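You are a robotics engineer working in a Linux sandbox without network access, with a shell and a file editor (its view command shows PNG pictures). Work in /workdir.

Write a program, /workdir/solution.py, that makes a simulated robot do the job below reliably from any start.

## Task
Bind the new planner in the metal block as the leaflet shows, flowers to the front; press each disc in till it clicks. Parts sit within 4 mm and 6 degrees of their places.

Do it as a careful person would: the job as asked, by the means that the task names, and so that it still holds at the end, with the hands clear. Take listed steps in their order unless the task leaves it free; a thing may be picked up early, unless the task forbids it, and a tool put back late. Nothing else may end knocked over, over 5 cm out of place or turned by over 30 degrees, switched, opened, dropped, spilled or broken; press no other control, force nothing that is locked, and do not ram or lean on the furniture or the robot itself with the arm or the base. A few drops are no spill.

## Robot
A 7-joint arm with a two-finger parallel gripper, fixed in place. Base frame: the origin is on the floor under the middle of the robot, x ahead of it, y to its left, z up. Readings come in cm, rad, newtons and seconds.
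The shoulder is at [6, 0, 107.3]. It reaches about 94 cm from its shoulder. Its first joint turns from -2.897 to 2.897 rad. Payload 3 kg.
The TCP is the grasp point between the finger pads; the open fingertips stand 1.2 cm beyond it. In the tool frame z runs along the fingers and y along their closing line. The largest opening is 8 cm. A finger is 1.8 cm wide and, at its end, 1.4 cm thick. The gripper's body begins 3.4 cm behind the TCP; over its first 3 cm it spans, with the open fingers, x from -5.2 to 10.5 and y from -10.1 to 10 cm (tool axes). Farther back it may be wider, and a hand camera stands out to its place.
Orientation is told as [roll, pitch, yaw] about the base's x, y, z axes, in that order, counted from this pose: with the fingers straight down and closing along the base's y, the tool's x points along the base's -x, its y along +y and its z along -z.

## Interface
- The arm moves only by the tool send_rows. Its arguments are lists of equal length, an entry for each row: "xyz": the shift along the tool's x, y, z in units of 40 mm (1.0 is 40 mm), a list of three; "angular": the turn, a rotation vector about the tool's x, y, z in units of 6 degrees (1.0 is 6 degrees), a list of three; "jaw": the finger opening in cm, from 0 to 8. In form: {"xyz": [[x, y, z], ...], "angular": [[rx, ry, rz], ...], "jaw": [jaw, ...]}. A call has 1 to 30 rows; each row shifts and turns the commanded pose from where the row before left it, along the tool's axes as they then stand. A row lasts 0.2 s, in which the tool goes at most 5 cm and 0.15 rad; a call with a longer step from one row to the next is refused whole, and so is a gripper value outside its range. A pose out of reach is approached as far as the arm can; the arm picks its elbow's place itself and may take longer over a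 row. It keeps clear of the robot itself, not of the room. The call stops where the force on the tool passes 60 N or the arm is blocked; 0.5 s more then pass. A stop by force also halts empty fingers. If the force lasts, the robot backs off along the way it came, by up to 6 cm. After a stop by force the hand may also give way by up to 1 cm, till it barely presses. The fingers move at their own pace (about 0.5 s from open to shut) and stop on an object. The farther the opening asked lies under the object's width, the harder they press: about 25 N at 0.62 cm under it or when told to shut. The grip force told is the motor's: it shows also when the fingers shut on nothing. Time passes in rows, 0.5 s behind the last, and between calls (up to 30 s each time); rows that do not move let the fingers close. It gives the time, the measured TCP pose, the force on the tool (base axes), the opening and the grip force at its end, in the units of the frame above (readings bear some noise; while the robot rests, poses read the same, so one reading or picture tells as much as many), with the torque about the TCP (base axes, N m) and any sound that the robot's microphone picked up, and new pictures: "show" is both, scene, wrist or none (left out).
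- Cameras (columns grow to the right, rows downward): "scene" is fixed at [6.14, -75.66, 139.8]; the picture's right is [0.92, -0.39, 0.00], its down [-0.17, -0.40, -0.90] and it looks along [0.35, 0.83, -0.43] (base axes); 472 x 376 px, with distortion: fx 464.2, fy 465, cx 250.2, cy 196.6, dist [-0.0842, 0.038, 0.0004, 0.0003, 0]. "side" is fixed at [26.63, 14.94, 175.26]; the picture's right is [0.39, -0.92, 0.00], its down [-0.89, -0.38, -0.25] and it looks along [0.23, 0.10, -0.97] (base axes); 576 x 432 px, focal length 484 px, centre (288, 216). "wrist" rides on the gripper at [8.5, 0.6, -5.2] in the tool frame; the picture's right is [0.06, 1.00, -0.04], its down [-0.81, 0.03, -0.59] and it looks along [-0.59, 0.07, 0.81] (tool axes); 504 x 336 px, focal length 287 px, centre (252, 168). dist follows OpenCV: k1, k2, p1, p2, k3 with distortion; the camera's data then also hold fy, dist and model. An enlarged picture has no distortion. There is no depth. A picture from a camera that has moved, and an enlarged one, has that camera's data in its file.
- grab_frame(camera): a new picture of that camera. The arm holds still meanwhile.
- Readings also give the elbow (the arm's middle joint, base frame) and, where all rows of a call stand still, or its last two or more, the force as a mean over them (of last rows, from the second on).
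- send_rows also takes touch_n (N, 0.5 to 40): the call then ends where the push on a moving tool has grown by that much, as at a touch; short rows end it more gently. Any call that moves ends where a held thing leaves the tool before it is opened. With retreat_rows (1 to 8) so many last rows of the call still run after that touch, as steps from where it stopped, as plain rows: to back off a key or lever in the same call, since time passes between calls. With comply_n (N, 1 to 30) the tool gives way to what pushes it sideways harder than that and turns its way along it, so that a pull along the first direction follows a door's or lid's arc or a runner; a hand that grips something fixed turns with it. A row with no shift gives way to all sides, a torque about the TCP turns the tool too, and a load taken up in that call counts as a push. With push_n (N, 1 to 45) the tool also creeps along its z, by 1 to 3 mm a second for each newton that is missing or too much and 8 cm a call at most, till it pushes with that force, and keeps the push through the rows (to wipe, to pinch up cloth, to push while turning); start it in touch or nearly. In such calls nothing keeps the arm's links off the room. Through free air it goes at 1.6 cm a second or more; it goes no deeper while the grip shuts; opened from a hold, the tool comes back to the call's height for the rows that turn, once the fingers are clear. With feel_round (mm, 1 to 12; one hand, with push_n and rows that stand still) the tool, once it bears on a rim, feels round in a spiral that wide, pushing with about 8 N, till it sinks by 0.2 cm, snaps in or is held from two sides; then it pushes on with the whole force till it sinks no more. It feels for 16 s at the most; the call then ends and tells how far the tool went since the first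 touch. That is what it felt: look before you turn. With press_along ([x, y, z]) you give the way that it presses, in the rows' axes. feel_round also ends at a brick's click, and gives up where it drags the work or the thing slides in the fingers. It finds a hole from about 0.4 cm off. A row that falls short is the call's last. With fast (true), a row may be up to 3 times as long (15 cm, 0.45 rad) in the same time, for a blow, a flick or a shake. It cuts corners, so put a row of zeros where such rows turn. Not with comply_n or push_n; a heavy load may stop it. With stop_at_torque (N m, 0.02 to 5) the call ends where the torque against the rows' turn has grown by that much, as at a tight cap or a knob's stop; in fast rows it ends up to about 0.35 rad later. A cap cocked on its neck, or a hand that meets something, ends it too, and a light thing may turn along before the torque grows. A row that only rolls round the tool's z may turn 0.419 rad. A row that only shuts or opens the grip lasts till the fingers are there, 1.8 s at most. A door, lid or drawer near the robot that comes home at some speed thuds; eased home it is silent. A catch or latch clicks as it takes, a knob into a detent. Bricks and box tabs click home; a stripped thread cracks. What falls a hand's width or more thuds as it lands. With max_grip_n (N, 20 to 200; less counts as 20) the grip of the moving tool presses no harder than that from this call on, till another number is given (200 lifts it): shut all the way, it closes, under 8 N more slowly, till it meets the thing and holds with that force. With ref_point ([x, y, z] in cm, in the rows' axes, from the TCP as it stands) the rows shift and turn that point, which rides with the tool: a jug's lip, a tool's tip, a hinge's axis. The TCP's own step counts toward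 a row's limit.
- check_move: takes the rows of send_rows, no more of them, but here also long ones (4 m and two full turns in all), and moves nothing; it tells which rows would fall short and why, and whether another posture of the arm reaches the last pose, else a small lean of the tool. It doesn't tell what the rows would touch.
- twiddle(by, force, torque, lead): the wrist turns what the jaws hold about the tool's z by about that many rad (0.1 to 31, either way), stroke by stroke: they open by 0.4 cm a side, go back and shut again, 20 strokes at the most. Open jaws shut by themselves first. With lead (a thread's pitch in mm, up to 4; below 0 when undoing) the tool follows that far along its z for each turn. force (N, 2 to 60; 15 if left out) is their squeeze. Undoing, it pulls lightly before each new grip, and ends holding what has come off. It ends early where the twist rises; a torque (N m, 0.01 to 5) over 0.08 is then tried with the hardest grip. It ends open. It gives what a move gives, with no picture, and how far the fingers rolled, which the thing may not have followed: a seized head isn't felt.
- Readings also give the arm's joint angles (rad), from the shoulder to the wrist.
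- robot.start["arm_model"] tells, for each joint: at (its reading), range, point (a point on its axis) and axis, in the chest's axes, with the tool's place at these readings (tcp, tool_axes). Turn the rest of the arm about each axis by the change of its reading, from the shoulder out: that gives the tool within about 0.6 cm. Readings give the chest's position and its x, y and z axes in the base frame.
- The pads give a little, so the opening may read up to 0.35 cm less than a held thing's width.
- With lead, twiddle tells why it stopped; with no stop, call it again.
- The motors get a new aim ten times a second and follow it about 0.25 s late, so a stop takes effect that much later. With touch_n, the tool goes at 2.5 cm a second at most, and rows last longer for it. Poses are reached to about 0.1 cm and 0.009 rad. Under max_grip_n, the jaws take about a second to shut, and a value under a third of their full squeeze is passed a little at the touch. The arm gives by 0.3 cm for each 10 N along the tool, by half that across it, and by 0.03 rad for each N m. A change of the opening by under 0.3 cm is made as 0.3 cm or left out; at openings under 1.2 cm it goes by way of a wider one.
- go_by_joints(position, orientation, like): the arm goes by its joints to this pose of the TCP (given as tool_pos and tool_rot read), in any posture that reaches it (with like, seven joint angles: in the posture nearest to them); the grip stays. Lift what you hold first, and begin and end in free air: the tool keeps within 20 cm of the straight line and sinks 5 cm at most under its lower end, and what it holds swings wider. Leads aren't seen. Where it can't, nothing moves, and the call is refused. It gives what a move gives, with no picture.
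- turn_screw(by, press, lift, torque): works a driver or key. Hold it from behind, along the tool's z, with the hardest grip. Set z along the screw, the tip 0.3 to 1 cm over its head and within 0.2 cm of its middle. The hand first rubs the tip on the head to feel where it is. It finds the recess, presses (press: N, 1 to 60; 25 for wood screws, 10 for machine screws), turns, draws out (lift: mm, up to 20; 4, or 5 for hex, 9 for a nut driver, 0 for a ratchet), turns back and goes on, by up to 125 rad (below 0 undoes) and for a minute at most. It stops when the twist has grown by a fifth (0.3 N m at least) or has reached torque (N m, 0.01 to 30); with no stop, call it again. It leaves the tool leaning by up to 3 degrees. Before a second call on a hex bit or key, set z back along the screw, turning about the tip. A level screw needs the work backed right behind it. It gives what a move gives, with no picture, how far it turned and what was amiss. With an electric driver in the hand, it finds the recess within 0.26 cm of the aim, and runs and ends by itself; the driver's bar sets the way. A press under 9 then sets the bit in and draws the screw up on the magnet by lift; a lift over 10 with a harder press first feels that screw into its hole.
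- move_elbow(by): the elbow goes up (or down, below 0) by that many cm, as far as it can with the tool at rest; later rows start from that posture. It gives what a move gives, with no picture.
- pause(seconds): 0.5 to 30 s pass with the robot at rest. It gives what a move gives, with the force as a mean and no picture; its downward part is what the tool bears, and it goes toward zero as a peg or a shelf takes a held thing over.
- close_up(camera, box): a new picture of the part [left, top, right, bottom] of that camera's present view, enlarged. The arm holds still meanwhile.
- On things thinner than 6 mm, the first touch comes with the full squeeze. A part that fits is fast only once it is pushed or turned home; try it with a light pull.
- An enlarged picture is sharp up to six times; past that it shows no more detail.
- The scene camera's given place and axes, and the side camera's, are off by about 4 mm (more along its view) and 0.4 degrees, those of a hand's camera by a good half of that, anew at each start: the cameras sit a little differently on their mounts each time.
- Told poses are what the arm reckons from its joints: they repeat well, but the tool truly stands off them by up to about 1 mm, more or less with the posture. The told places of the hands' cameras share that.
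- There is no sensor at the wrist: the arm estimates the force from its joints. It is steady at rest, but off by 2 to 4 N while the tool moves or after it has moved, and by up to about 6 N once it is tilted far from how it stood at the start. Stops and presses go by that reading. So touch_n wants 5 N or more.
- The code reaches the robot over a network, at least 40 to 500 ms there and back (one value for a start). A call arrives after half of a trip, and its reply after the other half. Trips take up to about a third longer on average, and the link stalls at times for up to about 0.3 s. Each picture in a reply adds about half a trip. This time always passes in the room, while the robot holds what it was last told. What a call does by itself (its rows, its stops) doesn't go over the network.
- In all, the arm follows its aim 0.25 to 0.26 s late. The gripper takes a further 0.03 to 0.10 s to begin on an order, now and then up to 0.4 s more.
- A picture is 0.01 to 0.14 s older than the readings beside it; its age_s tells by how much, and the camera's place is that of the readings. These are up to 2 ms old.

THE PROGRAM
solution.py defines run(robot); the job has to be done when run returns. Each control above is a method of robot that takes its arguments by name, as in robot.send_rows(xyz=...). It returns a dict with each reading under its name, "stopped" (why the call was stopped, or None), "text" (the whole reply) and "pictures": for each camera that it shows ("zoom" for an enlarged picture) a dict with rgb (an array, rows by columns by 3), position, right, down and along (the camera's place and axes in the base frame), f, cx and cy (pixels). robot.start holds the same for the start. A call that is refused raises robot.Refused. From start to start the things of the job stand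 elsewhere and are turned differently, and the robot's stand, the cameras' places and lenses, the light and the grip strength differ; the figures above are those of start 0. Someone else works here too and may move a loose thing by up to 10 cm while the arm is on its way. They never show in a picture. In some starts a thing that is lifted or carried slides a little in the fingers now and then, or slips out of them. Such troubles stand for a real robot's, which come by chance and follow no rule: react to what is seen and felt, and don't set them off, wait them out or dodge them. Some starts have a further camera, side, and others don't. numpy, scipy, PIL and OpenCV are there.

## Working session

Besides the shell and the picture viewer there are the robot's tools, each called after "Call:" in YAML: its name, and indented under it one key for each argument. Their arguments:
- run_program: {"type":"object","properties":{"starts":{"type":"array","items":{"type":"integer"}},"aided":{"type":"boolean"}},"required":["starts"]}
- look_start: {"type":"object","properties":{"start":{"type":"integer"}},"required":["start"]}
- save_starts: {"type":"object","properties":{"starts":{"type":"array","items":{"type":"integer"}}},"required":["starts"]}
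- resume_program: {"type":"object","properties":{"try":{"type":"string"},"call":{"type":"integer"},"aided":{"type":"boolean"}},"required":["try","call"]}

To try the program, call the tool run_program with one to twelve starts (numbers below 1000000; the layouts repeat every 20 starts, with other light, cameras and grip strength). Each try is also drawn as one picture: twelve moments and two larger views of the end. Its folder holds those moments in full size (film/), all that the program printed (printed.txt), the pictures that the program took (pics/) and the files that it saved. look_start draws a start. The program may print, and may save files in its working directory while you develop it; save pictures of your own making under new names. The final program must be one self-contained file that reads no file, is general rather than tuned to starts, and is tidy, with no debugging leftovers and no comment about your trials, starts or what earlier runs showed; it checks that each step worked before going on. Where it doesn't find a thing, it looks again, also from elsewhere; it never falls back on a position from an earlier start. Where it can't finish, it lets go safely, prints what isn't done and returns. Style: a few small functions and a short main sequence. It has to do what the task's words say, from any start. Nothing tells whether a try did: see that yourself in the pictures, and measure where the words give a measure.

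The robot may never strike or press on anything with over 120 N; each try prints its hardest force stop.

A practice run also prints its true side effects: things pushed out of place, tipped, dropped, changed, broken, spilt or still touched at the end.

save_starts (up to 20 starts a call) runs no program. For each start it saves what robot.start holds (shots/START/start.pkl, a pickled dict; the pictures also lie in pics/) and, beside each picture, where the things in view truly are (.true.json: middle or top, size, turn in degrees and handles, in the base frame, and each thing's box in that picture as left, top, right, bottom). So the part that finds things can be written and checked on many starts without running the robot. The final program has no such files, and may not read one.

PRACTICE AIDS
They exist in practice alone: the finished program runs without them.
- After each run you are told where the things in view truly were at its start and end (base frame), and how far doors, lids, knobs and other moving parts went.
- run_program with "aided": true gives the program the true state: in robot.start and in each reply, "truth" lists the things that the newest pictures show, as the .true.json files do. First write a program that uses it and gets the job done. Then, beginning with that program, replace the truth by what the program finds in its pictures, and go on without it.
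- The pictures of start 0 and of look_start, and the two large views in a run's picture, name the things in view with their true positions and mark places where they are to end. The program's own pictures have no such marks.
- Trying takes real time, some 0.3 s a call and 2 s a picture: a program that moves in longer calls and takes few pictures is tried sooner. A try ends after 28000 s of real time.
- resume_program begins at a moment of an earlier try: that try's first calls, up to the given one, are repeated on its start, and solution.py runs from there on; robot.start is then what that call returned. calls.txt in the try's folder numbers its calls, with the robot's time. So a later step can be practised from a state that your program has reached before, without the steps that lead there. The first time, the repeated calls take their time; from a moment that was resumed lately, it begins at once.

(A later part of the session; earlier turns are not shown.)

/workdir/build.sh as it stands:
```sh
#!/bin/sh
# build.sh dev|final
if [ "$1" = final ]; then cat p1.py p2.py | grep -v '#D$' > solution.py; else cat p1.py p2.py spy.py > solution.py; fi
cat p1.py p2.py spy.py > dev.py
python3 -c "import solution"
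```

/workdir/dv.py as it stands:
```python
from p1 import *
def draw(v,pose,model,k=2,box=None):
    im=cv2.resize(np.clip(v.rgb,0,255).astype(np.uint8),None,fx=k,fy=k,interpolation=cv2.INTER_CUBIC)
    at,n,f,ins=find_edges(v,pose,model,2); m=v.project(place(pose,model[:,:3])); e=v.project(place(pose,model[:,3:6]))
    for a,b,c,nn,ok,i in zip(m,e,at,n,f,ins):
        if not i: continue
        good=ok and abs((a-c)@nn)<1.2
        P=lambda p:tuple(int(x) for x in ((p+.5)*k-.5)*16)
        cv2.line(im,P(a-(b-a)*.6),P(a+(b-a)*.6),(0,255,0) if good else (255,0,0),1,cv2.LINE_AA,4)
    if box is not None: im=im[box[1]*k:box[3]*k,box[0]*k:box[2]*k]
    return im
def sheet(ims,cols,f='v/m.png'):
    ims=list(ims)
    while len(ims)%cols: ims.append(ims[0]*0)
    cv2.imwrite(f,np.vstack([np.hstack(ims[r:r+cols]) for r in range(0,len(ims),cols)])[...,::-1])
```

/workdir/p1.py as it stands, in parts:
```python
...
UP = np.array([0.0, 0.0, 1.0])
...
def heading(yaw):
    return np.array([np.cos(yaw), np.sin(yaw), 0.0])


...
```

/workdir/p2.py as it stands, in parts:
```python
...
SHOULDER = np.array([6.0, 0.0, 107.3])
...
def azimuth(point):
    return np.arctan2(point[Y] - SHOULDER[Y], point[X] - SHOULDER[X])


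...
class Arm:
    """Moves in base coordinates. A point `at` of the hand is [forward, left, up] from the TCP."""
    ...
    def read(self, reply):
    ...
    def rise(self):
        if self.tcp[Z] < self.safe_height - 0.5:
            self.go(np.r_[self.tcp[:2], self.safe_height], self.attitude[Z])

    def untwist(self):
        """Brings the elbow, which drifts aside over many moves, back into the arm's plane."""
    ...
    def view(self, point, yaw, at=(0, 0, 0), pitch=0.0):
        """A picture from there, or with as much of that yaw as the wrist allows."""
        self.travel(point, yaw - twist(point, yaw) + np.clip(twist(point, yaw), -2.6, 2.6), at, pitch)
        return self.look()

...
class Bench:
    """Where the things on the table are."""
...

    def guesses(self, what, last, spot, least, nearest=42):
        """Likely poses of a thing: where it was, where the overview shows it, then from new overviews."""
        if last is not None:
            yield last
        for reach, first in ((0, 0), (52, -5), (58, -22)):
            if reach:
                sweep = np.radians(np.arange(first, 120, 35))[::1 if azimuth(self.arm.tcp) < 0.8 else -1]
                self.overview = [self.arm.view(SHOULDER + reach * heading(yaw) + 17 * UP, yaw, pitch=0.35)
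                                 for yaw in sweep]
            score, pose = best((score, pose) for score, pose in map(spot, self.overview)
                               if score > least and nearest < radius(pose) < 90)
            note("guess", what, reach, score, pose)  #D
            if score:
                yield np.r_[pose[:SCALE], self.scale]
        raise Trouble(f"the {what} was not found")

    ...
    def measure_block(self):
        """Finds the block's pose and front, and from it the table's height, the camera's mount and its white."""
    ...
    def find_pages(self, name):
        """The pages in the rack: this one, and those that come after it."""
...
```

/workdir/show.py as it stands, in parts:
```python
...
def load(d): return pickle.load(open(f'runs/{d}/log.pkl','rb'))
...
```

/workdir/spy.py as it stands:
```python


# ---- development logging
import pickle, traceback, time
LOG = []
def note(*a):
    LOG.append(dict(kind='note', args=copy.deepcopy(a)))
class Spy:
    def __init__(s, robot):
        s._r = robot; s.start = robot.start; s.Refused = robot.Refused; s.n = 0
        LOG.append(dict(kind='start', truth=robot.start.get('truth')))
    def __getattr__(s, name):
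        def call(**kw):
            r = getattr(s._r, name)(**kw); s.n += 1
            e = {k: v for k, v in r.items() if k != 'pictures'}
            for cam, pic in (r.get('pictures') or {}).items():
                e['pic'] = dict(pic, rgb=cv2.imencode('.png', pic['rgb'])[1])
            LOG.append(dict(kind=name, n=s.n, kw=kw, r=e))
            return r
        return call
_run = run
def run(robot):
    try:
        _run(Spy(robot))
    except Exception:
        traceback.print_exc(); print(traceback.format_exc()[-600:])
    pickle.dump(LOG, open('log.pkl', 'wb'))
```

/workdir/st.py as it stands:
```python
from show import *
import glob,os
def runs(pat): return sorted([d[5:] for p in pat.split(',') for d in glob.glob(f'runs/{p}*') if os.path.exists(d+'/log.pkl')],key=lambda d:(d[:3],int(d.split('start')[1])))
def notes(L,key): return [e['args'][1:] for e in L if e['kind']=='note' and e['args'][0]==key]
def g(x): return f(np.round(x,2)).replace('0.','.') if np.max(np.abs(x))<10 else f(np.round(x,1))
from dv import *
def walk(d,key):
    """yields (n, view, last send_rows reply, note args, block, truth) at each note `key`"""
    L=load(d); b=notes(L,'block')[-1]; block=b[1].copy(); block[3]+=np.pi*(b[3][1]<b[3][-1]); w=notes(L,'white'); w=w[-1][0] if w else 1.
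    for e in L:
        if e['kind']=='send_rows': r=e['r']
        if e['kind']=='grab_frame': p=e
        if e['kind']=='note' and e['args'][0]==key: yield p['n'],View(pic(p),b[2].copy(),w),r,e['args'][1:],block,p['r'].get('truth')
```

```bash
cd /workdir && cp solution.py solution_062.py && cp p1.py p1_062.py && cp p2.py p2_062.py; ls runs/062_start357/pics | tr '\n' ' '; cat pics.py
```

```text
000_scene.json 000_scene.png 000_side.json 000_side.png 000_wrist.json 000_wrist.png 002_wrist.json 002_wrist.png 005_wrist.json 005_wrist.png 007_wrist.json 007_wrist.png 009_wrist.json 009_wrist.png 013_wrist.json 013_wrist.png 016_wrist.json 016_wrist.png 020_wrist.json 020_wrist.png 023_wrist.json 023_wrist.png 026_wrist.json 026_wrist.png 030_wrist.json 030_wrist.png 032_wrist.json 032_wrist.png 034_wrist.json 034_wrist.png 037_wrist.json 037_wrist.png 039_wrist.json 039_wrist.png 041_wrist.json 041_wrist.png 045_wrist.json 045_wrist.png 048_wrist.json 048_wrist.png 052_wrist.json 052_wrist.png 055_wrist.json 055_wrist.png 058_wrist.json 058_wrist.png 062_wrist.json 062_wrist.png 065_wrist.json 065_wrist.png 068_wrist.json 068_wrist.png 072_wrist.json 072_wrist.png 074_wrist.json 074_wrist.png 076_wrist.json 076_wrist.png 079_wrist.json 079_wrist.png 082_wrist.json 082_wrist.png 085_wrist.json 085_wrist.png 089_wrist.json 089_wrist.png 091_wrist.json 091_wrist.png 093_wrist.json 093_wrist.png 096_wrist.json 096_wrist.png 098_wrist.json 098_wrist.png 101_wrist.json 101_wrist.png 104_wrist.json 104_wrist.png # pics.py cols run:n,n,n ...
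from show import *
from dv import sheet
ims=[]
for a in sys.argv[2:]:
    d,ns=a.split(':'); L={e.get('n'):e for e in load(d)}
    for n in ns.split(','):
        n=int(n)
        while 'pic' not in L[n].get('r',{}): n-=1
        im=pic(L[n])['rgb']; im=cv2.resize(im,(504,336)) if im.shape[:2]!=(336,504) else im.copy()
        ims.append(cv2.putText(im,f'{d}:{n}',(3,14),0,.5,(255,0,0),1))
sheet(ims,int(sys.argv[1]))
```

View /workdir/runs/062_start363/film.png

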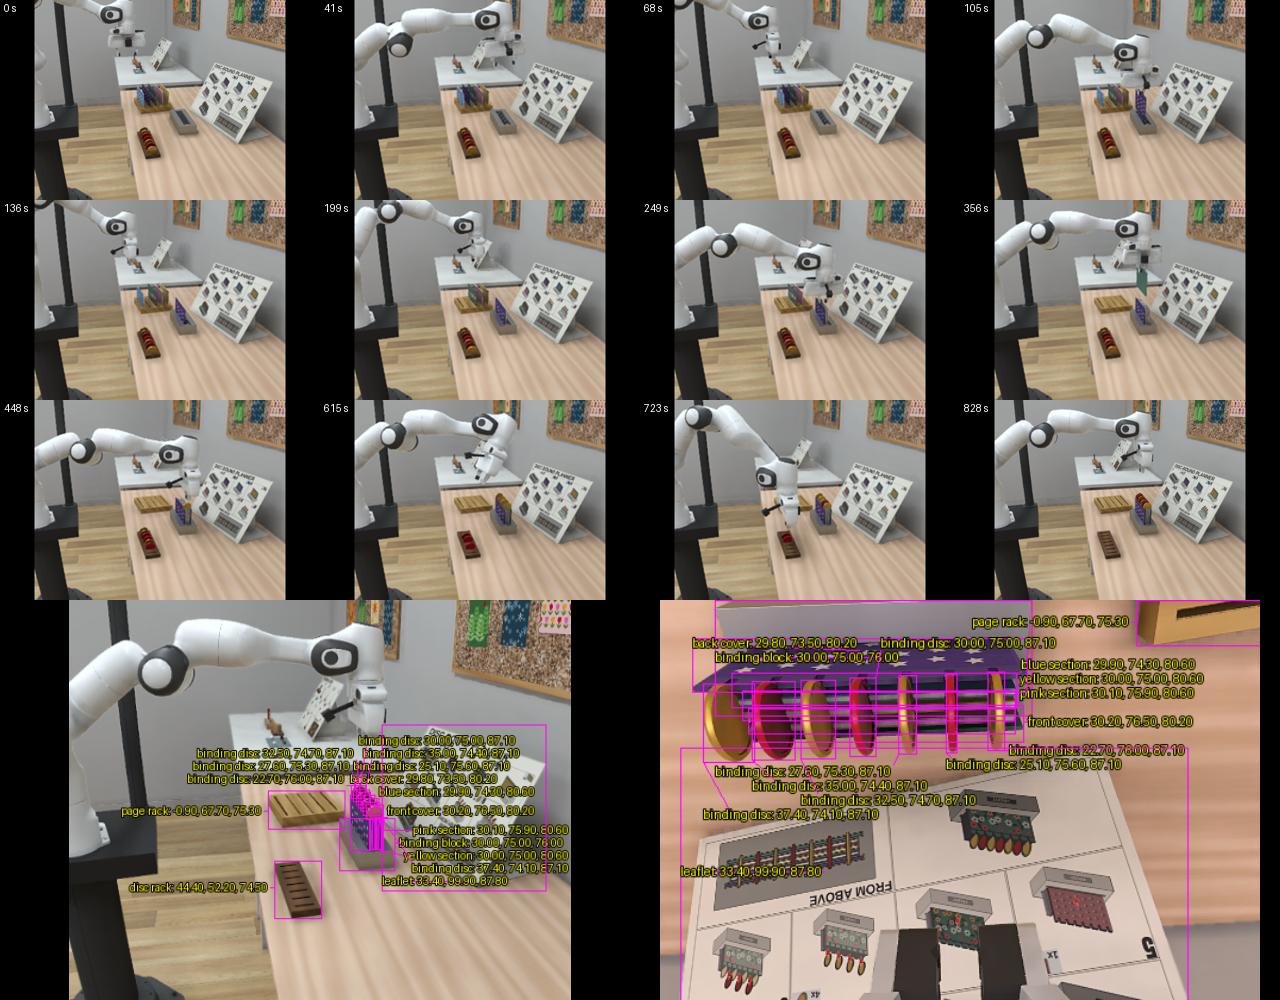

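```bash
cd /workdir && python3 - <<'EOF'
import cv2
from dv import sheet
ims=[]
for n in (13,16,30,34,39,41,45,48,52,55,58,62):
    im=cv2.imread(f'runs/062_start357/pics/{n:03d}_wrist.png')[:,:,::-1].copy()
    ims.append(cv2.putText(im,str(n),(3,14),0,.6,(255,0,0),2))
sheet(ims,3)
EOF
```

```text
(no output)
```

View /workdir/v/m.png

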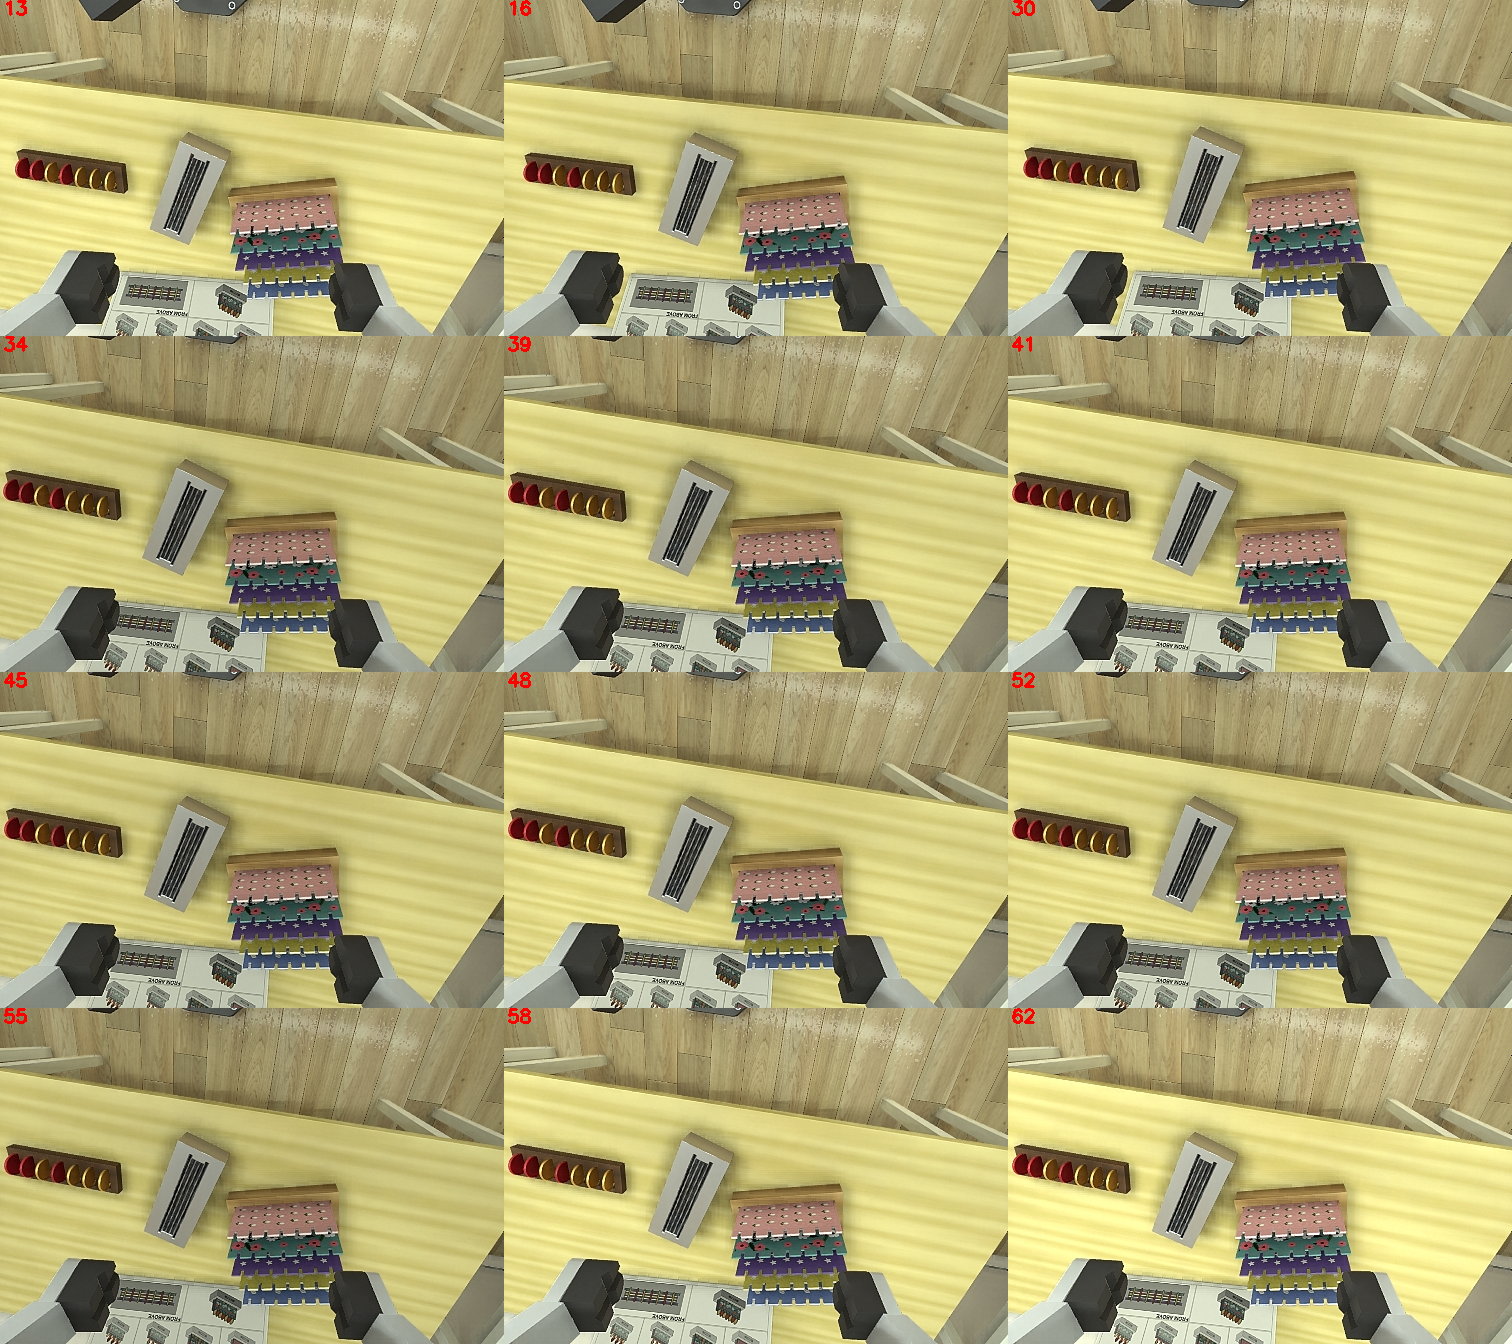

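```bash
cd /workdir; python3 - <<'EOF'
import json,glob,numpy as np
for f in sorted(glob.glob('runs/062_start357/pics/*wrist.json'))[:16]:
    j=json.load(open(f)); print(f[-14:-11],np.round(j['position'],1),np.round(j['along'],2),np.round(j['right'],2))
EOF
head -30 runs/062_start357/calls.txt | tr '\n' ';'; ./build.sh dev
```

```text
000 [-21.6  35.7 116.7] [ 0.57  0.06 -0.82] [-0.09  1.    0.01]
002 [-12.   37.8 125.4] [ 0.28  0.35 -0.89] [-0.89  0.45 -0.1 ]
005 [-12.1  37.8 125.4] [ 0.28  0.35 -0.89] [-0.88  0.45 -0.1 ]
007 [-12.1  37.8 125.4] [ 0.28  0.35 -0.89] [-0.88  0.45 -0.1 ]
009 [-12.1  37.8 125.4] [ 0.28  0.35 -0.89] [-0.88  0.45 -0.1 ]
013 [-12.   38.  125.4] [ 0.29  0.35 -0.89] [-0.88  0.46 -0.1 ]
016 [-11.8  38.3 124.9] [ 0.3   0.34 -0.89] [-0.87  0.48 -0.11]
020 [-11.   38.7 124. ] [ 0.31  0.34 -0.89] [-0.86  0.5  -0.11]
023 [-11.   38.7 124. ] [ 0.31  0.34 -0.89] [-0.86  0.5  -0.11]
026 [-10.6  38.6 123.8] [ 0.3   0.35 -0.89] [-0.87  0.48 -0.11]
030 [-10.6  38.6 123.8] [ 0.3   0.35 -0.89] [-0.87  0.48 -0.11]
032 [-11.   38.8 124.2] [ 0.28  0.36 -0.89] [-0.9   0.43 -0.11]
034 [-11.   38.8 124.2] [ 0.28  0.36 -0.89] [-0.9   0.43 -0.11]
037 [-11.   38.8 124.2] [ 0.28  0.36 -0.89] [-0.9   0.43 -0.11]
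039 [-10.6  38.5 124.3] [ 0.27  0.36 -0.89] [-0.9   0.43 -0.1 ]
041 [-10.6  38.5 124.3] [ 0.27  0.36 -0.89] [-0.9   0.43 -0.1 ]
1 3.8 s send_rows;2 4.0 s grab_frame;3 5.2 s send_rows;4 5.4 s grab_frame;5 6.5 s send_rows;6 6.8 s grab_frame;7 7.9 s send_rows;8 8.2 s grab_frame;9 10.3 s send_rows;10 11.3 s send_rows;11 11.6 s grab_frame;12 12.8 s send_rows;13 13.8 s send_rows;14 14.1 s grab_frame;15 15.2 s send_rows;16 16.3 s send_rows;17 16.6 s grab_frame;18 17.6 s send_rows;19 18.6 s send_rows;20 18.8 s grab_frame;21 19.9 s send_rows;22 21.0 s send_rows;23 21.2 s grab_frame;24 22.3 s send_rows;25 23.3 s send_rows;26 23.6 s grab_frame;27 25.1 s send_rows;28 25.4 s grab_frame;29 26.5 s send_rows;30 26.8 s grab_frame;
```

Call:
run_program:
  starts: [357]
  aided: true

```text
start 357: the program ran to its end; ended at 46 s after 54 calls; force stops 0; side effects: none; picture: runs/063_start357/film.png
truly, at the start (base frame, cm): binding block middle [17.8, 56.1, 77.3], turned 38.0 degrees; front cover middle [2.2, 69.1, 81.7], turned -18.0 degrees; pink section middle [1.0, 65.3, 81.3], turned 162.0 degrees; yellow section middle [4.6, 76.9, 81.3], turned -18.0 degrees; blue section middle [5.8, 80.8, 81.3], turned -18.0 degrees; back cover middle [3.4, 72.9, 81.7], turned -18.0 degrees; binding disc middle [31.3, 47.1, 77.5], turned -34.0 degrees; binding disc middle [39.1, 41.8, 77.5], turned -34.0 degrees; binding disc middle [33.9, 45.4, 77.5], turned -34.0 degrees; binding disc middle [44.3, 38.3, 77.5], turned -34.0 degrees; binding disc middle [36.5, 43.6, 77.5], turned -35.0 degrees; binding disc middle [47.0, 36.6, 77.5], turned -34.0 degrees; binding disc middle [41.7, 40.1, 77.5], turned -34.0 degrees
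truly, at the end (base frame, cm): binding block middle [17.8, 56.1, 77.3], turned 38.0 degrees; front cover middle [2.2, 69.1, 81.7], turned -18.0 degrees; pink section middle [1.0, 65.3, 81.3], turned 162.0 degrees; yellow section middle [4.6, 76.9, 81.3], turned -18.0 degrees; blue section middle [5.8, 80.8, 81.3], turned -18.0 degrees; back cover middle [3.4, 72.9, 81.7], turned -18.0 degrees; binding disc middle [31.3, 47.1, 77.5], turned -34.0 degrees; binding disc middle [39.1, 41.8, 77.5], turned -34.0 degrees; binding disc middle [33.9, 45.4, 77.5], turned -34.0 degrees; binding disc middle [44.3, 38.3, 77.5], turned -34.0 degrees; binding disc middle [36.5, 43.6, 77.5], turned -35.0 degrees; binding disc middle [47.0, 36.6, 77.5], turned -34.0 degrees; binding disc middle [41.7, 40.1, 77.5], turned -34.0 degrees
Stopped: the block was not found. Not done: back cover, blue section, yellow section, pink section, front cover, gold disc, gold disc, gold disc, gold disc, red disc, red disc, red disc.
Traceback (most recent call last):
  File "solution.py", line 1115, in run
    _run(Spy(robot))
    ~~~~^^^^^^^^^^^^
  File "solution.py", line 1091, in run
    arm.view(bench.block, bench.across(), (8, 0, -28), 0.6)  #D
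                          ~~~~~~~~~~~~^^
  File "solution.py", line 607, in across
    return easier(self.block, self.block[YAW] + np.pi / 2)
                              ~~~~~~~~~~^^^^^
TypeError: 'NoneType' object is not subscriptable
Traceback (most recent call last):
  File "solution.py", line 1115, in run
    _run(Spy(robot))
    ~~~~^^^^^^^^^^^^
  File "solution.py", line 1091, in run
    arm.view(bench.block, bench.across(), (8, 0, -28), 0.6)  #D
                          ~~~~~~~~~~~~^^
  File "solution.py", line 607, in across
    return easier(self.block, self.block[YAW] + np.pi / 2)
                              ~~~~~~~~~~^^^^^
TypeError: 'NoneType' object is not subscriptable
```

```bash
cd /workdir; python3 - <<'EOF'
import sys; sys.argv=['x']
from st import *
L=load('063_start357')
for e in L[:14]:
    r=e.get('r',{})
    if 'tool_pos' in r and e['kind']!='grab_frame':
        print(e.get('n'),e['kind'],r['tool_pos'],r['tool_rot'],r['joint angles'],r.get('elbow'),r['contact_force'],r.get('stopped'))
        if e.get('n') in (1,3): print('   TEXT',r.get('text','')[:900])
EOF
python3 - <<'EOF'
import sys; sys.argv=['x']
sys.path.insert(0,'/workdir')
import os; os.chdir('/workdir')
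import glob,pickle,numpy as np
rows=[]
for f in glob.glob('shots/*/start.pkl'):
    s=pickle.load(open(f,'rb')); n=int(f.split('/')[1]); rows.append((n%20,n,s['tool_pos'],s['tool_rot'],s['joint angles']))
for r in sorted(rows)[:45]:
    if r[1]<20 or r[0]==17: print(r)
EOF
```

```text
1 send_rows [-6.95, 44.73, 118.72] [-0.138, 0.147, 0.988] [-0.103, -1.323, 0.984, 1.815, 0.984, 2.199, -0.04] [-22.7, 9.91, 119.5] [-0.4, 0.5, 0.8] None
   TEXT t: 3.7
tool_pos: [-6.95, 44.73, 118.72]
tool_rot: [-0.138, 0.147, 0.988]
contact_force: [-0.4, 0.5, 0.8]
moment: [0.08, -0.02, 0.08]
width: 8.01
grasp_force: 0.0
joint angles: [-0.103, -1.323, 0.984, 1.815, 0.984, 2.199, -0.04]
elbow: [-22.7, 9.91, 119.5]
out of reach, approached as far as the arm can: row 9 (row 9: the arm would meet the robot's body; short by 1.6 cm and 0.122 rad)
joints allow a turn about the tool's z of: [0.0, 0.0]
chest position: [-0.01, 0.02, 107.29]
chest axes: [[1.0, 0.0, 0.0], [0.0, 1.0, 0.0], [0.0, 0.0, 1.0]]
3 send_rows [-6.97, 44.71, 118.73] [-0.138, 0.147, 0.986] [-0.103, -1.325, 0.983, 1.815, 0.984, 2.199, -0.038] [-22.7, 9.91, 119.5] [-0.6, 0.6, 0.8] None
   TEXT t: 5.2
tool_pos: [-6.97, 44.71, 118.73]
tool_rot: [-0.138, 0.147, 0.986]
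contact_force: [-0.6, 0.6, 0.8]
moment: [0.07, -0.03, 0.09]
width: 8.01
grasp_force: 0.1
joint angles: [-0.103, -1.325, 0.983, 1.815, 0.984, 2.199, -0.038]
elbow: [-22.7, 9.91, 119.5]
out of reach, approached as far as the arm can: row 1 (row 1: the arm would meet the robot's body; short by 4.4 cm and 0.035 rad)
joints allow a turn about the tool's z of: [0.0, 0.0]
chest position: [-0.01, 0.02, 107.29]
chest axes: [[1.0, 0.0, 0.0], [0.0, 1.0, 0.0], [0.0, 0.0, 1.0]]
5 send_rows [-6.97, 44.71, 118.73] [-0.138, 0.147, 0.986] [-0.103, -1.325, 0.983, 1.815, 0.984, 2.199, -0.038] [-22.7, 9.91, 119.5] [-0.6, 0.8, 0.7] None
7 send_rows [-6.97, 44.71, 118.73] [-0.138, 0.147, 0.986] [-0.103, -1.325, 0.983, 1.815, 0.984, 2.199, -0.038] [-22.7, 9.91, 119.5] [-0.5, 0.7, 0.7] None
9 send_rows [-6.88, 44.67, 118.72] [-0.138, 0.147, 0.986] [-0.103, -1.323, 0.983, 1.817, 0.983, 2.197, -0.04] [-22.7, 9.91, 119.5] [-1.2, 0.5, 0.8] None
10 send_rows [-6.89, 44.67, 118.72] [-0.138, 0.147, 0.986] [-0.103, -1.323, 0.983, 1.817, 0.983, 2.197, -0.04] [-22.7, 9.91, 119.5] [-1.2, 0.5, 0.7] None
(0, 0, [17.99, 39.41, 103.31], [0.0, 0.0, 0.0], [1.269, -0.367, 0.005, 2.56, 0.003, 0.946, 1.272])
(1, 1, [49.69, -14.09, 101.47], [0.002, 0.002, -0.002], [0.229, -0.222, -0.532, 2.44, -0.143, 0.901, -0.202])
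(2, 2, [11.94, 37.88, 99.76], [0.0, -0.002, 0.002], [1.363, -0.401, 0.054, 2.693, 0.026, 0.848, 1.393])
(3, 3, [16.52, 34.5, 109.89], [0.0, 0.0, 0.0], [1.258, -0.609, 0.016, 2.58, 0.009, 1.171, 1.265])
(4, 4, [-1.56, 37.8, 99.86], [0.0, 0.0, -0.002], [1.075, -0.508, 0.702, 2.67, 0.408, 0.915, 1.456])
(5, 5, [3.64, 37.99, 100.66], [0.0, 0.0, 0.0], [1.216, -0.466, 0.421, 2.684, 0.236, 0.901, 1.449])
(6, 6, [49.48, 4.45, 108.13], [0.0, -0.002, 0.0], [0.094, -0.342, 0.007, 2.409, 0.002, 1.073, 0.099])
(7, 7, [49.71, 15.56, 100.45], [0.0, 0.0, 0.002], [0.34, -0.161, 0.002, 2.44, 0.0, 0.864, 0.34])
(8, 8, [1.7, 53.21, 107.24], [0.0, -0.002, 0.002], [1.417, -0.042, 0.23, 2.114, 0.009, 1.068, 1.642])
(9, 9, [48.65, 1.88, 100.52], [0.0, 0.0, 0.002], [0.035, -0.274, 0.01, 2.555, 0.003, 0.862, 0.04])
(10, 10, [41.28, 4.23, 110.35], [0.0, -0.002, 0.0], [0.119, -0.632, 0.002, 2.585, 0.0, 1.187, 0.119])
(11, 11, [44.83, 22.55, 103.18], [0.0, 0.0, 0.0], [0.508, -0.246, 0.017, 2.45, 0.005, 0.937, 0.522])
(12, 12, [15.91, 49.15, 106.52], [0.0, 0.0, 0.0], [1.356, -0.129, 0.014, 2.234, 0.002, 1.037, 1.37])
(13, 13, [50.24, -2.1, 108.12], [0.0, 0.0, -0.001], [-0.014, -0.323, -0.031, 2.391, -0.01, 1.073, -0.037])
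(14, 14, [-1.46, 41.0, 103.23], [-0.002, 0.002, -0.002], [0.949, -0.483, 0.77, 2.531, 0.393, 1.007, 1.442])
(15, 15, [46.39, 7.65, 100.34], [0.0, 0.0, 0.0], [0.183, -0.321, 0.003, 2.604, 0.002, 0.859, 0.187])
(16, 16, [16.15, 35.85, 107.95], [-0.002, 0.0, 0.0], [1.285, -0.552, 0.01, 2.588, 0.005, 1.107, 1.29])
(17, 17, [36.28, 14.86, 110.53], [0.0, 0.0, 0.0], [0.419, -0.696, 0.031, 2.621, 0.023, 1.216, 0.436])
(18, 18, [20.53, 34.76, 102.94], [0.0, 0.0, 0.0], [1.152, -0.478, 0.023, 2.667, 0.012, 0.955, 1.164])
(19, 19, [25.04, 40.93, 104.79], [0.0, 0.0, 0.0], [1.121, -0.26, 0.014, 2.421, 0.003, 0.981, 1.133])
```

```bash
cd /workdir; cat > t64.py <<'EOF'
from st import *
import re,collections
seen={}; short=collections.defaultdict(list)
for d in runs(sys.argv[1]):
    L=load(d); R=[e for e in L if 'tool_pos' in e.get('r',{})]
    s=R[0]['r']; n=int(d.split('start')[1])
    if s['t']==0: seen[n]=(round(np.degrees(np.arctan2(s['tool_pos'][1],s['tool_pos'][0]-6))),s['tool_pos'],s['joint angles'])
    for e in R:
        m=re.search(r'out of reach.*',e['r'].get('text',''))
        if m: short[d].append((e['n'],m.group(0)[48:][-110:]))
print(len(seen),sorted(v[0] for v in seen.values()))
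for n,v in sorted(seen.items(),key=lambda kv:-abs(kv[1][2][2]))[:12]: print(n,v)
print('min z',min(v[1][2] for v in seen.values()),'r',min(np.hypot(v[1][0]-6,v[1][1]) for v in seen.values()),max(np.hypot(v[1][0]-6,v[1][1]) for v in seen.values()))
for d,v in list(short.items())[:25]: print(d,len(v),v[0])
print([k for k in R[1]['r']])
EOF
python3 t64.py 02,03,04,05,063
```

```text
0 []Traceback (most recent call last):
  File "/workdir/t64.py", line 13, in <module>
    print('min z',min(v[1][2] for v in seen.values()),'r',min(np.hypot(v[1][0]-6,v[1][1]) for v in seen.values()),max(np.hypot(v[1][0]-6,v[1][1]) for v in seen.values()))
                  ~~~^^^^^^^^^^^^^^^^^^^^^^^^^^^^^^^^
ValueError: min() iterable argument is empty
```

```bash
cd /workdir && cat > t64.py <<'EOF'
from st import *
import re,collections,json
seen={}; short=collections.defaultdict(list)
for d in runs(sys.argv[1]):
    L=load(d); R=[e for e in L if 'tool_pos' in e.get('r',{})]
    s=R[0]['r']; n=int(d.split('start')[1])
    try:
        p=np.array(json.load(open(f'runs/{d}/pics/000_wrist.json'))['position'])+[8.5,-.6,-5.2]
        if s['t']<10: seen[n]=(round(np.degrees(np.arctan2(p[1],p[0]-6))),p.round(1),s['joint angles'])
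    except FileNotFoundError: pass
    for e in R:
        m=re.search(r'out of reach.*',e['r'].get('text',''))
        if m: short[d].append((e['n'],m.group(0)[48:][-90:]))
print(len(seen),sorted(v[0] for v in seen.values()))
for n,v in sorted(seen.items(),key=lambda kv:-kv[1][0])[:10]: print(n,v)
for d,v in list(short.items())[:25]: print(d,len(v),v[0])
print([k for k in R[1]['r']])
EOF
python3 t64.py 02,03,04,05,063
```

```text
111 [-38, -37, -26, -21, -21, -19, -19, -11, -7, -6, -6, -1, 1, 4, 5, 8, 8, 9, 10, 10, 13, 14, 15, 15, 18, 18, 19, 20, 21, 24, 25, 26, 27, 28, 29, 30, 30, 31, 32, 33, 33, 34, 34, 34, 35, 38, 38, 39, 40, 40, 43, 44, 44, 44, 46, 46, 47, 50, 53, 53, 53, 55, 57, 58, 58, 59, 59, 60, 61, 61, 62, 63, 64, 65, 65, 67, 67, 67, 68, 71, 72, 72, 73, 73, 75, 75, 76, 76, 79, 80, 83, 84, 84, 85, 86, 86, 86, 87, 89, 90, 92, 94, 94, 96, 100, 102, 103, 103, 112, 116, 119]
357 (119, array([-13.1,  35.1, 111.5]), [-0.103, -1.323, 0.984, 1.815, 0.984, 2.199, -0.04])
217 (116, array([-15.9,  45.9, 107.2]), [1.353, 0.159, 0.44, 1.396, -0.049, 1.953, 0.042])
203 (112, array([-12. ,  45.1, 101.8]), [1.258, -0.218, 0.653, 2.258, 0.152, 1.061, 1.827])
227 (103, array([ -3.1,  40. , 105.3]), [1.126, -0.506, 0.609, 2.482, 0.316, 1.107, 1.529])
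323 (103, array([ -4.5,  47.1, 107.4]), [0.862, 0.239, 1.033, 1.403, -0.157, 1.955, 0.134])
4 (102, array([-1.6, 37.2, 99.8]), [1.145, -0.6, 0.569, 2.557, 0.344, 1.129, 1.482])
347 (100, array([ -2.2,  44.6, 107.6]), [1.026, 0.19, 0.82, 1.405, -0.105, 1.95, 0.091])
256 (96, array([  1.1,  48.8, 109.2]), [1.035, 0.192, 0.813, 1.401, -0.106, 1.948, 0.093])
322 (94, array([  2.8,  49.8, 110. ]), [1.045, 0.201, 0.806, 1.391, -0.112, 1.96, 0.098])
348 (94, array([  3. ,  42.4, 109.8]), [1.244, 0.166, 0.567, 1.398, -0.07, 1.953, 0.058])
063_start357 33 (1, "row 9 (row 9: the arm would meet the robot's body; short by 1.6 cm and 0.122 rad)")
['stopped', 'text', 't', 'tool_pos', 'tool_rot', 'contact_force', 'moment', 'width', 'grasp_force', 'joint angles', 'elbow', 'out of reach, approached as far as the arm can', "joints allow a turn about the tool's z of", 'chest position', 'chest axes', 'truth']
```

```bash
cd /workdir && cat > ed27.py <<'EOF'
s = open('p2.py').read()
def rep(a, b):
    global s
    assert s.count(a) == 1, a
    s = s.replace(a, b)
rep('''                sweep = np.radians(np.arange(first, 120, 35))[::1 if azimuth(self.arm.tcp) < 0.8 else -1]
                self.overview = [self.arm.view(SHOULDER + reach * heading(yaw) + 17 * UP, yaw, pitch=0.35)
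                                 for yaw in sweep]
''', '''                self.survey(reach, np.radians(np.arange(first, 120, 35)))
''')
rep('''    def guesses(self''', '''    def survey(self, reach, yaws):
        """Takes a new overview from high up, this far out and in these directions."""
        arm, self.overview = self.arm, []
        arm.rise()
        for yaw in yaws[::1 if azimuth(arm.tcp) < 0.8 else -1]:
            arm.untwist()
            self.overview.append(arm.view(SHOULDER + reach * heading(yaw) + 17 * UP, yaw, pitch=0.35))

    def guesses(self''')
open('p2.py', 'w').write(s)
EOF
python3 ed27.py
cat > e21.py <<'EOF'

def _run(robot):
    arm=Arm(robot); bench=Bench(arm); print(robot.start['tool_pos'],robot.start['joint angles'])
    bench.measure_block(); print(bench.block.round(2), list(bench.find_pages("back cover")))
EOF
cat p1.py p2.py spy.py e21.py > solution.py; python3 -c "import solution"
```

```text
(no output)
```

Call:
save_starts:
  starts: [1003,1004,1005,1008,1014,1017,1023,1024,1025,1034,1037,1043,1044,1057,1063,1077,1083,1097,1103,1117]

```text
shots/1003: start.pkl, pics/000_scene.true.json, pics/000_wrist.true.json, pics/000_side.true.json
shots/1004: start.pkl, pics/000_scene.true.json, pics/000_wrist.true.json, pics/000_side.true.json
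shots/1005: start.pkl, pics/000_scene.true.json, pics/000_wrist.true.json, pics/000_side.true.json
shots/1008: start.pkl, pics/000_scene.true.json, pics/000_wrist.true.json, pics/000_side.true.json
shots/1014: start.pkl, pics/000_scene.true.json, pics/000_wrist.true.json, pics/000_side.true.json
shots/1017: start.pkl, pics/000_scene.true.json, pics/000_wrist.true.json, pics/000_side.true.json
shots/1023: start.pkl, pics/000_scene.true.json, pics/000_wrist.true.json, pics/000_side.true.json
shots/1024: start.pkl, pics/000_scene.true.json, pics/000_wrist.true.json, pics/000_side.true.json
shots/1025: start.pkl, pics/000_scene.true.json, pics/000_wrist.true.json, pics/000_side.true.json
shots/1034: start.pkl, pics/000_scene.true.json, pics/000_wrist.true.json, pics/000_side.true.json
shots/1037: start.pkl, pics/000_scene.true.json, pics/000_wrist.true.json, pics/000_side.true.json
shots/1043: start.pkl, pics/000_scene.true.json, pics/000_wrist.true.json, pics/000_side.true.json
shots/1044: start.pkl, pics/000_scene.true.json, pics/000_wrist.true.json, pics/000_side.true.json
shots/1057: start.pkl, pics/000_scene.true.json, pics/000_wrist.true.json, pics/000_side.true.json
shots/1063: start.pkl, pics/000_scene.true.json, pics/000_wrist.true.json, pics/000_side.true.json
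shots/1077: start.pkl, pics/000_scene.true.json, pics/000_wrist.true.json, pics/000_side.true.json
shots/1083: start.pkl, pics/000_scene.true.json, pics/000_wrist.true.json, pics/000_side.true.json
shots/1097: start.pkl, pics/000_scene.true.json, pics/000_wrist.true.json, pics/000_side.true.json
shots/1103: start.pkl, pics/000_scene.true.json, pics/000_wrist.true.json, pics/000_side.true.json
shots/1117: start.pkl, pics/000_scene.true.json, pics/000_wrist.true.json, pics/000_side.true.json
```

```bash
cd /workdir && python3 - <<'EOF'
import glob,pickle,numpy as np
rows=[]
for f in glob.glob('shots/1???/start.pkl'):
    s=pickle.load(open(f,'rb')); n=int(f.split('/')[1]); p=s['tool_pos']
    rows.append((round(np.degrees(np.arctan2(p[1],p[0]-6))),round(float(np.hypot(p[1],p[0]-6))),n,p,s['joint angles']))
for r in sorted(rows)[::-1][:9]: print(r)
EOF
```

```text
(109, 49, 1017, [-9.56, 46.36, 108.79], [1.021, -0.279, 0.819, 2.232, 0.225, 1.114, 1.719])
(106, 48, 1063, [-7.35, 45.92, 101.09], [0.824, -0.246, 1.011, 2.379, 0.264, 0.911, 1.658])
(103, 42, 1057, [-3.68, 40.89, 101.13], [1.079, -0.401, 0.716, 2.557, 0.326, 0.922, 1.55])
(100, 39, 1044, [-0.74, 38.27, 105.89], [1.196, -0.546, 0.515, 2.574, 0.295, 1.073, 1.501])
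(99, 45, 1023, [-0.81, 44.38, 104.23], [0.883, -0.379, 0.803, 2.426, 0.321, 1.009, 1.473])
(98, 42, 1024, [-0.04, 41.15, 102.18], [1.07, -0.415, 0.635, 2.559, 0.297, 0.944, 1.485])
(90, 41, 1034, [5.85, 40.69, 103.0], [1.201, -0.401, 0.365, 2.576, 0.171, 0.953, 1.435])
(90, 38, 1077, [6.3, 38.07, 101.42], [1.285, -0.457, 0.281, 2.676, 0.155, 0.913, 1.443])
(84, 50, 1083, [10.97, 50.08, 100.07], [1.405, -0.044, 0.066, 2.316, 0.003, 0.867, 1.47])
```

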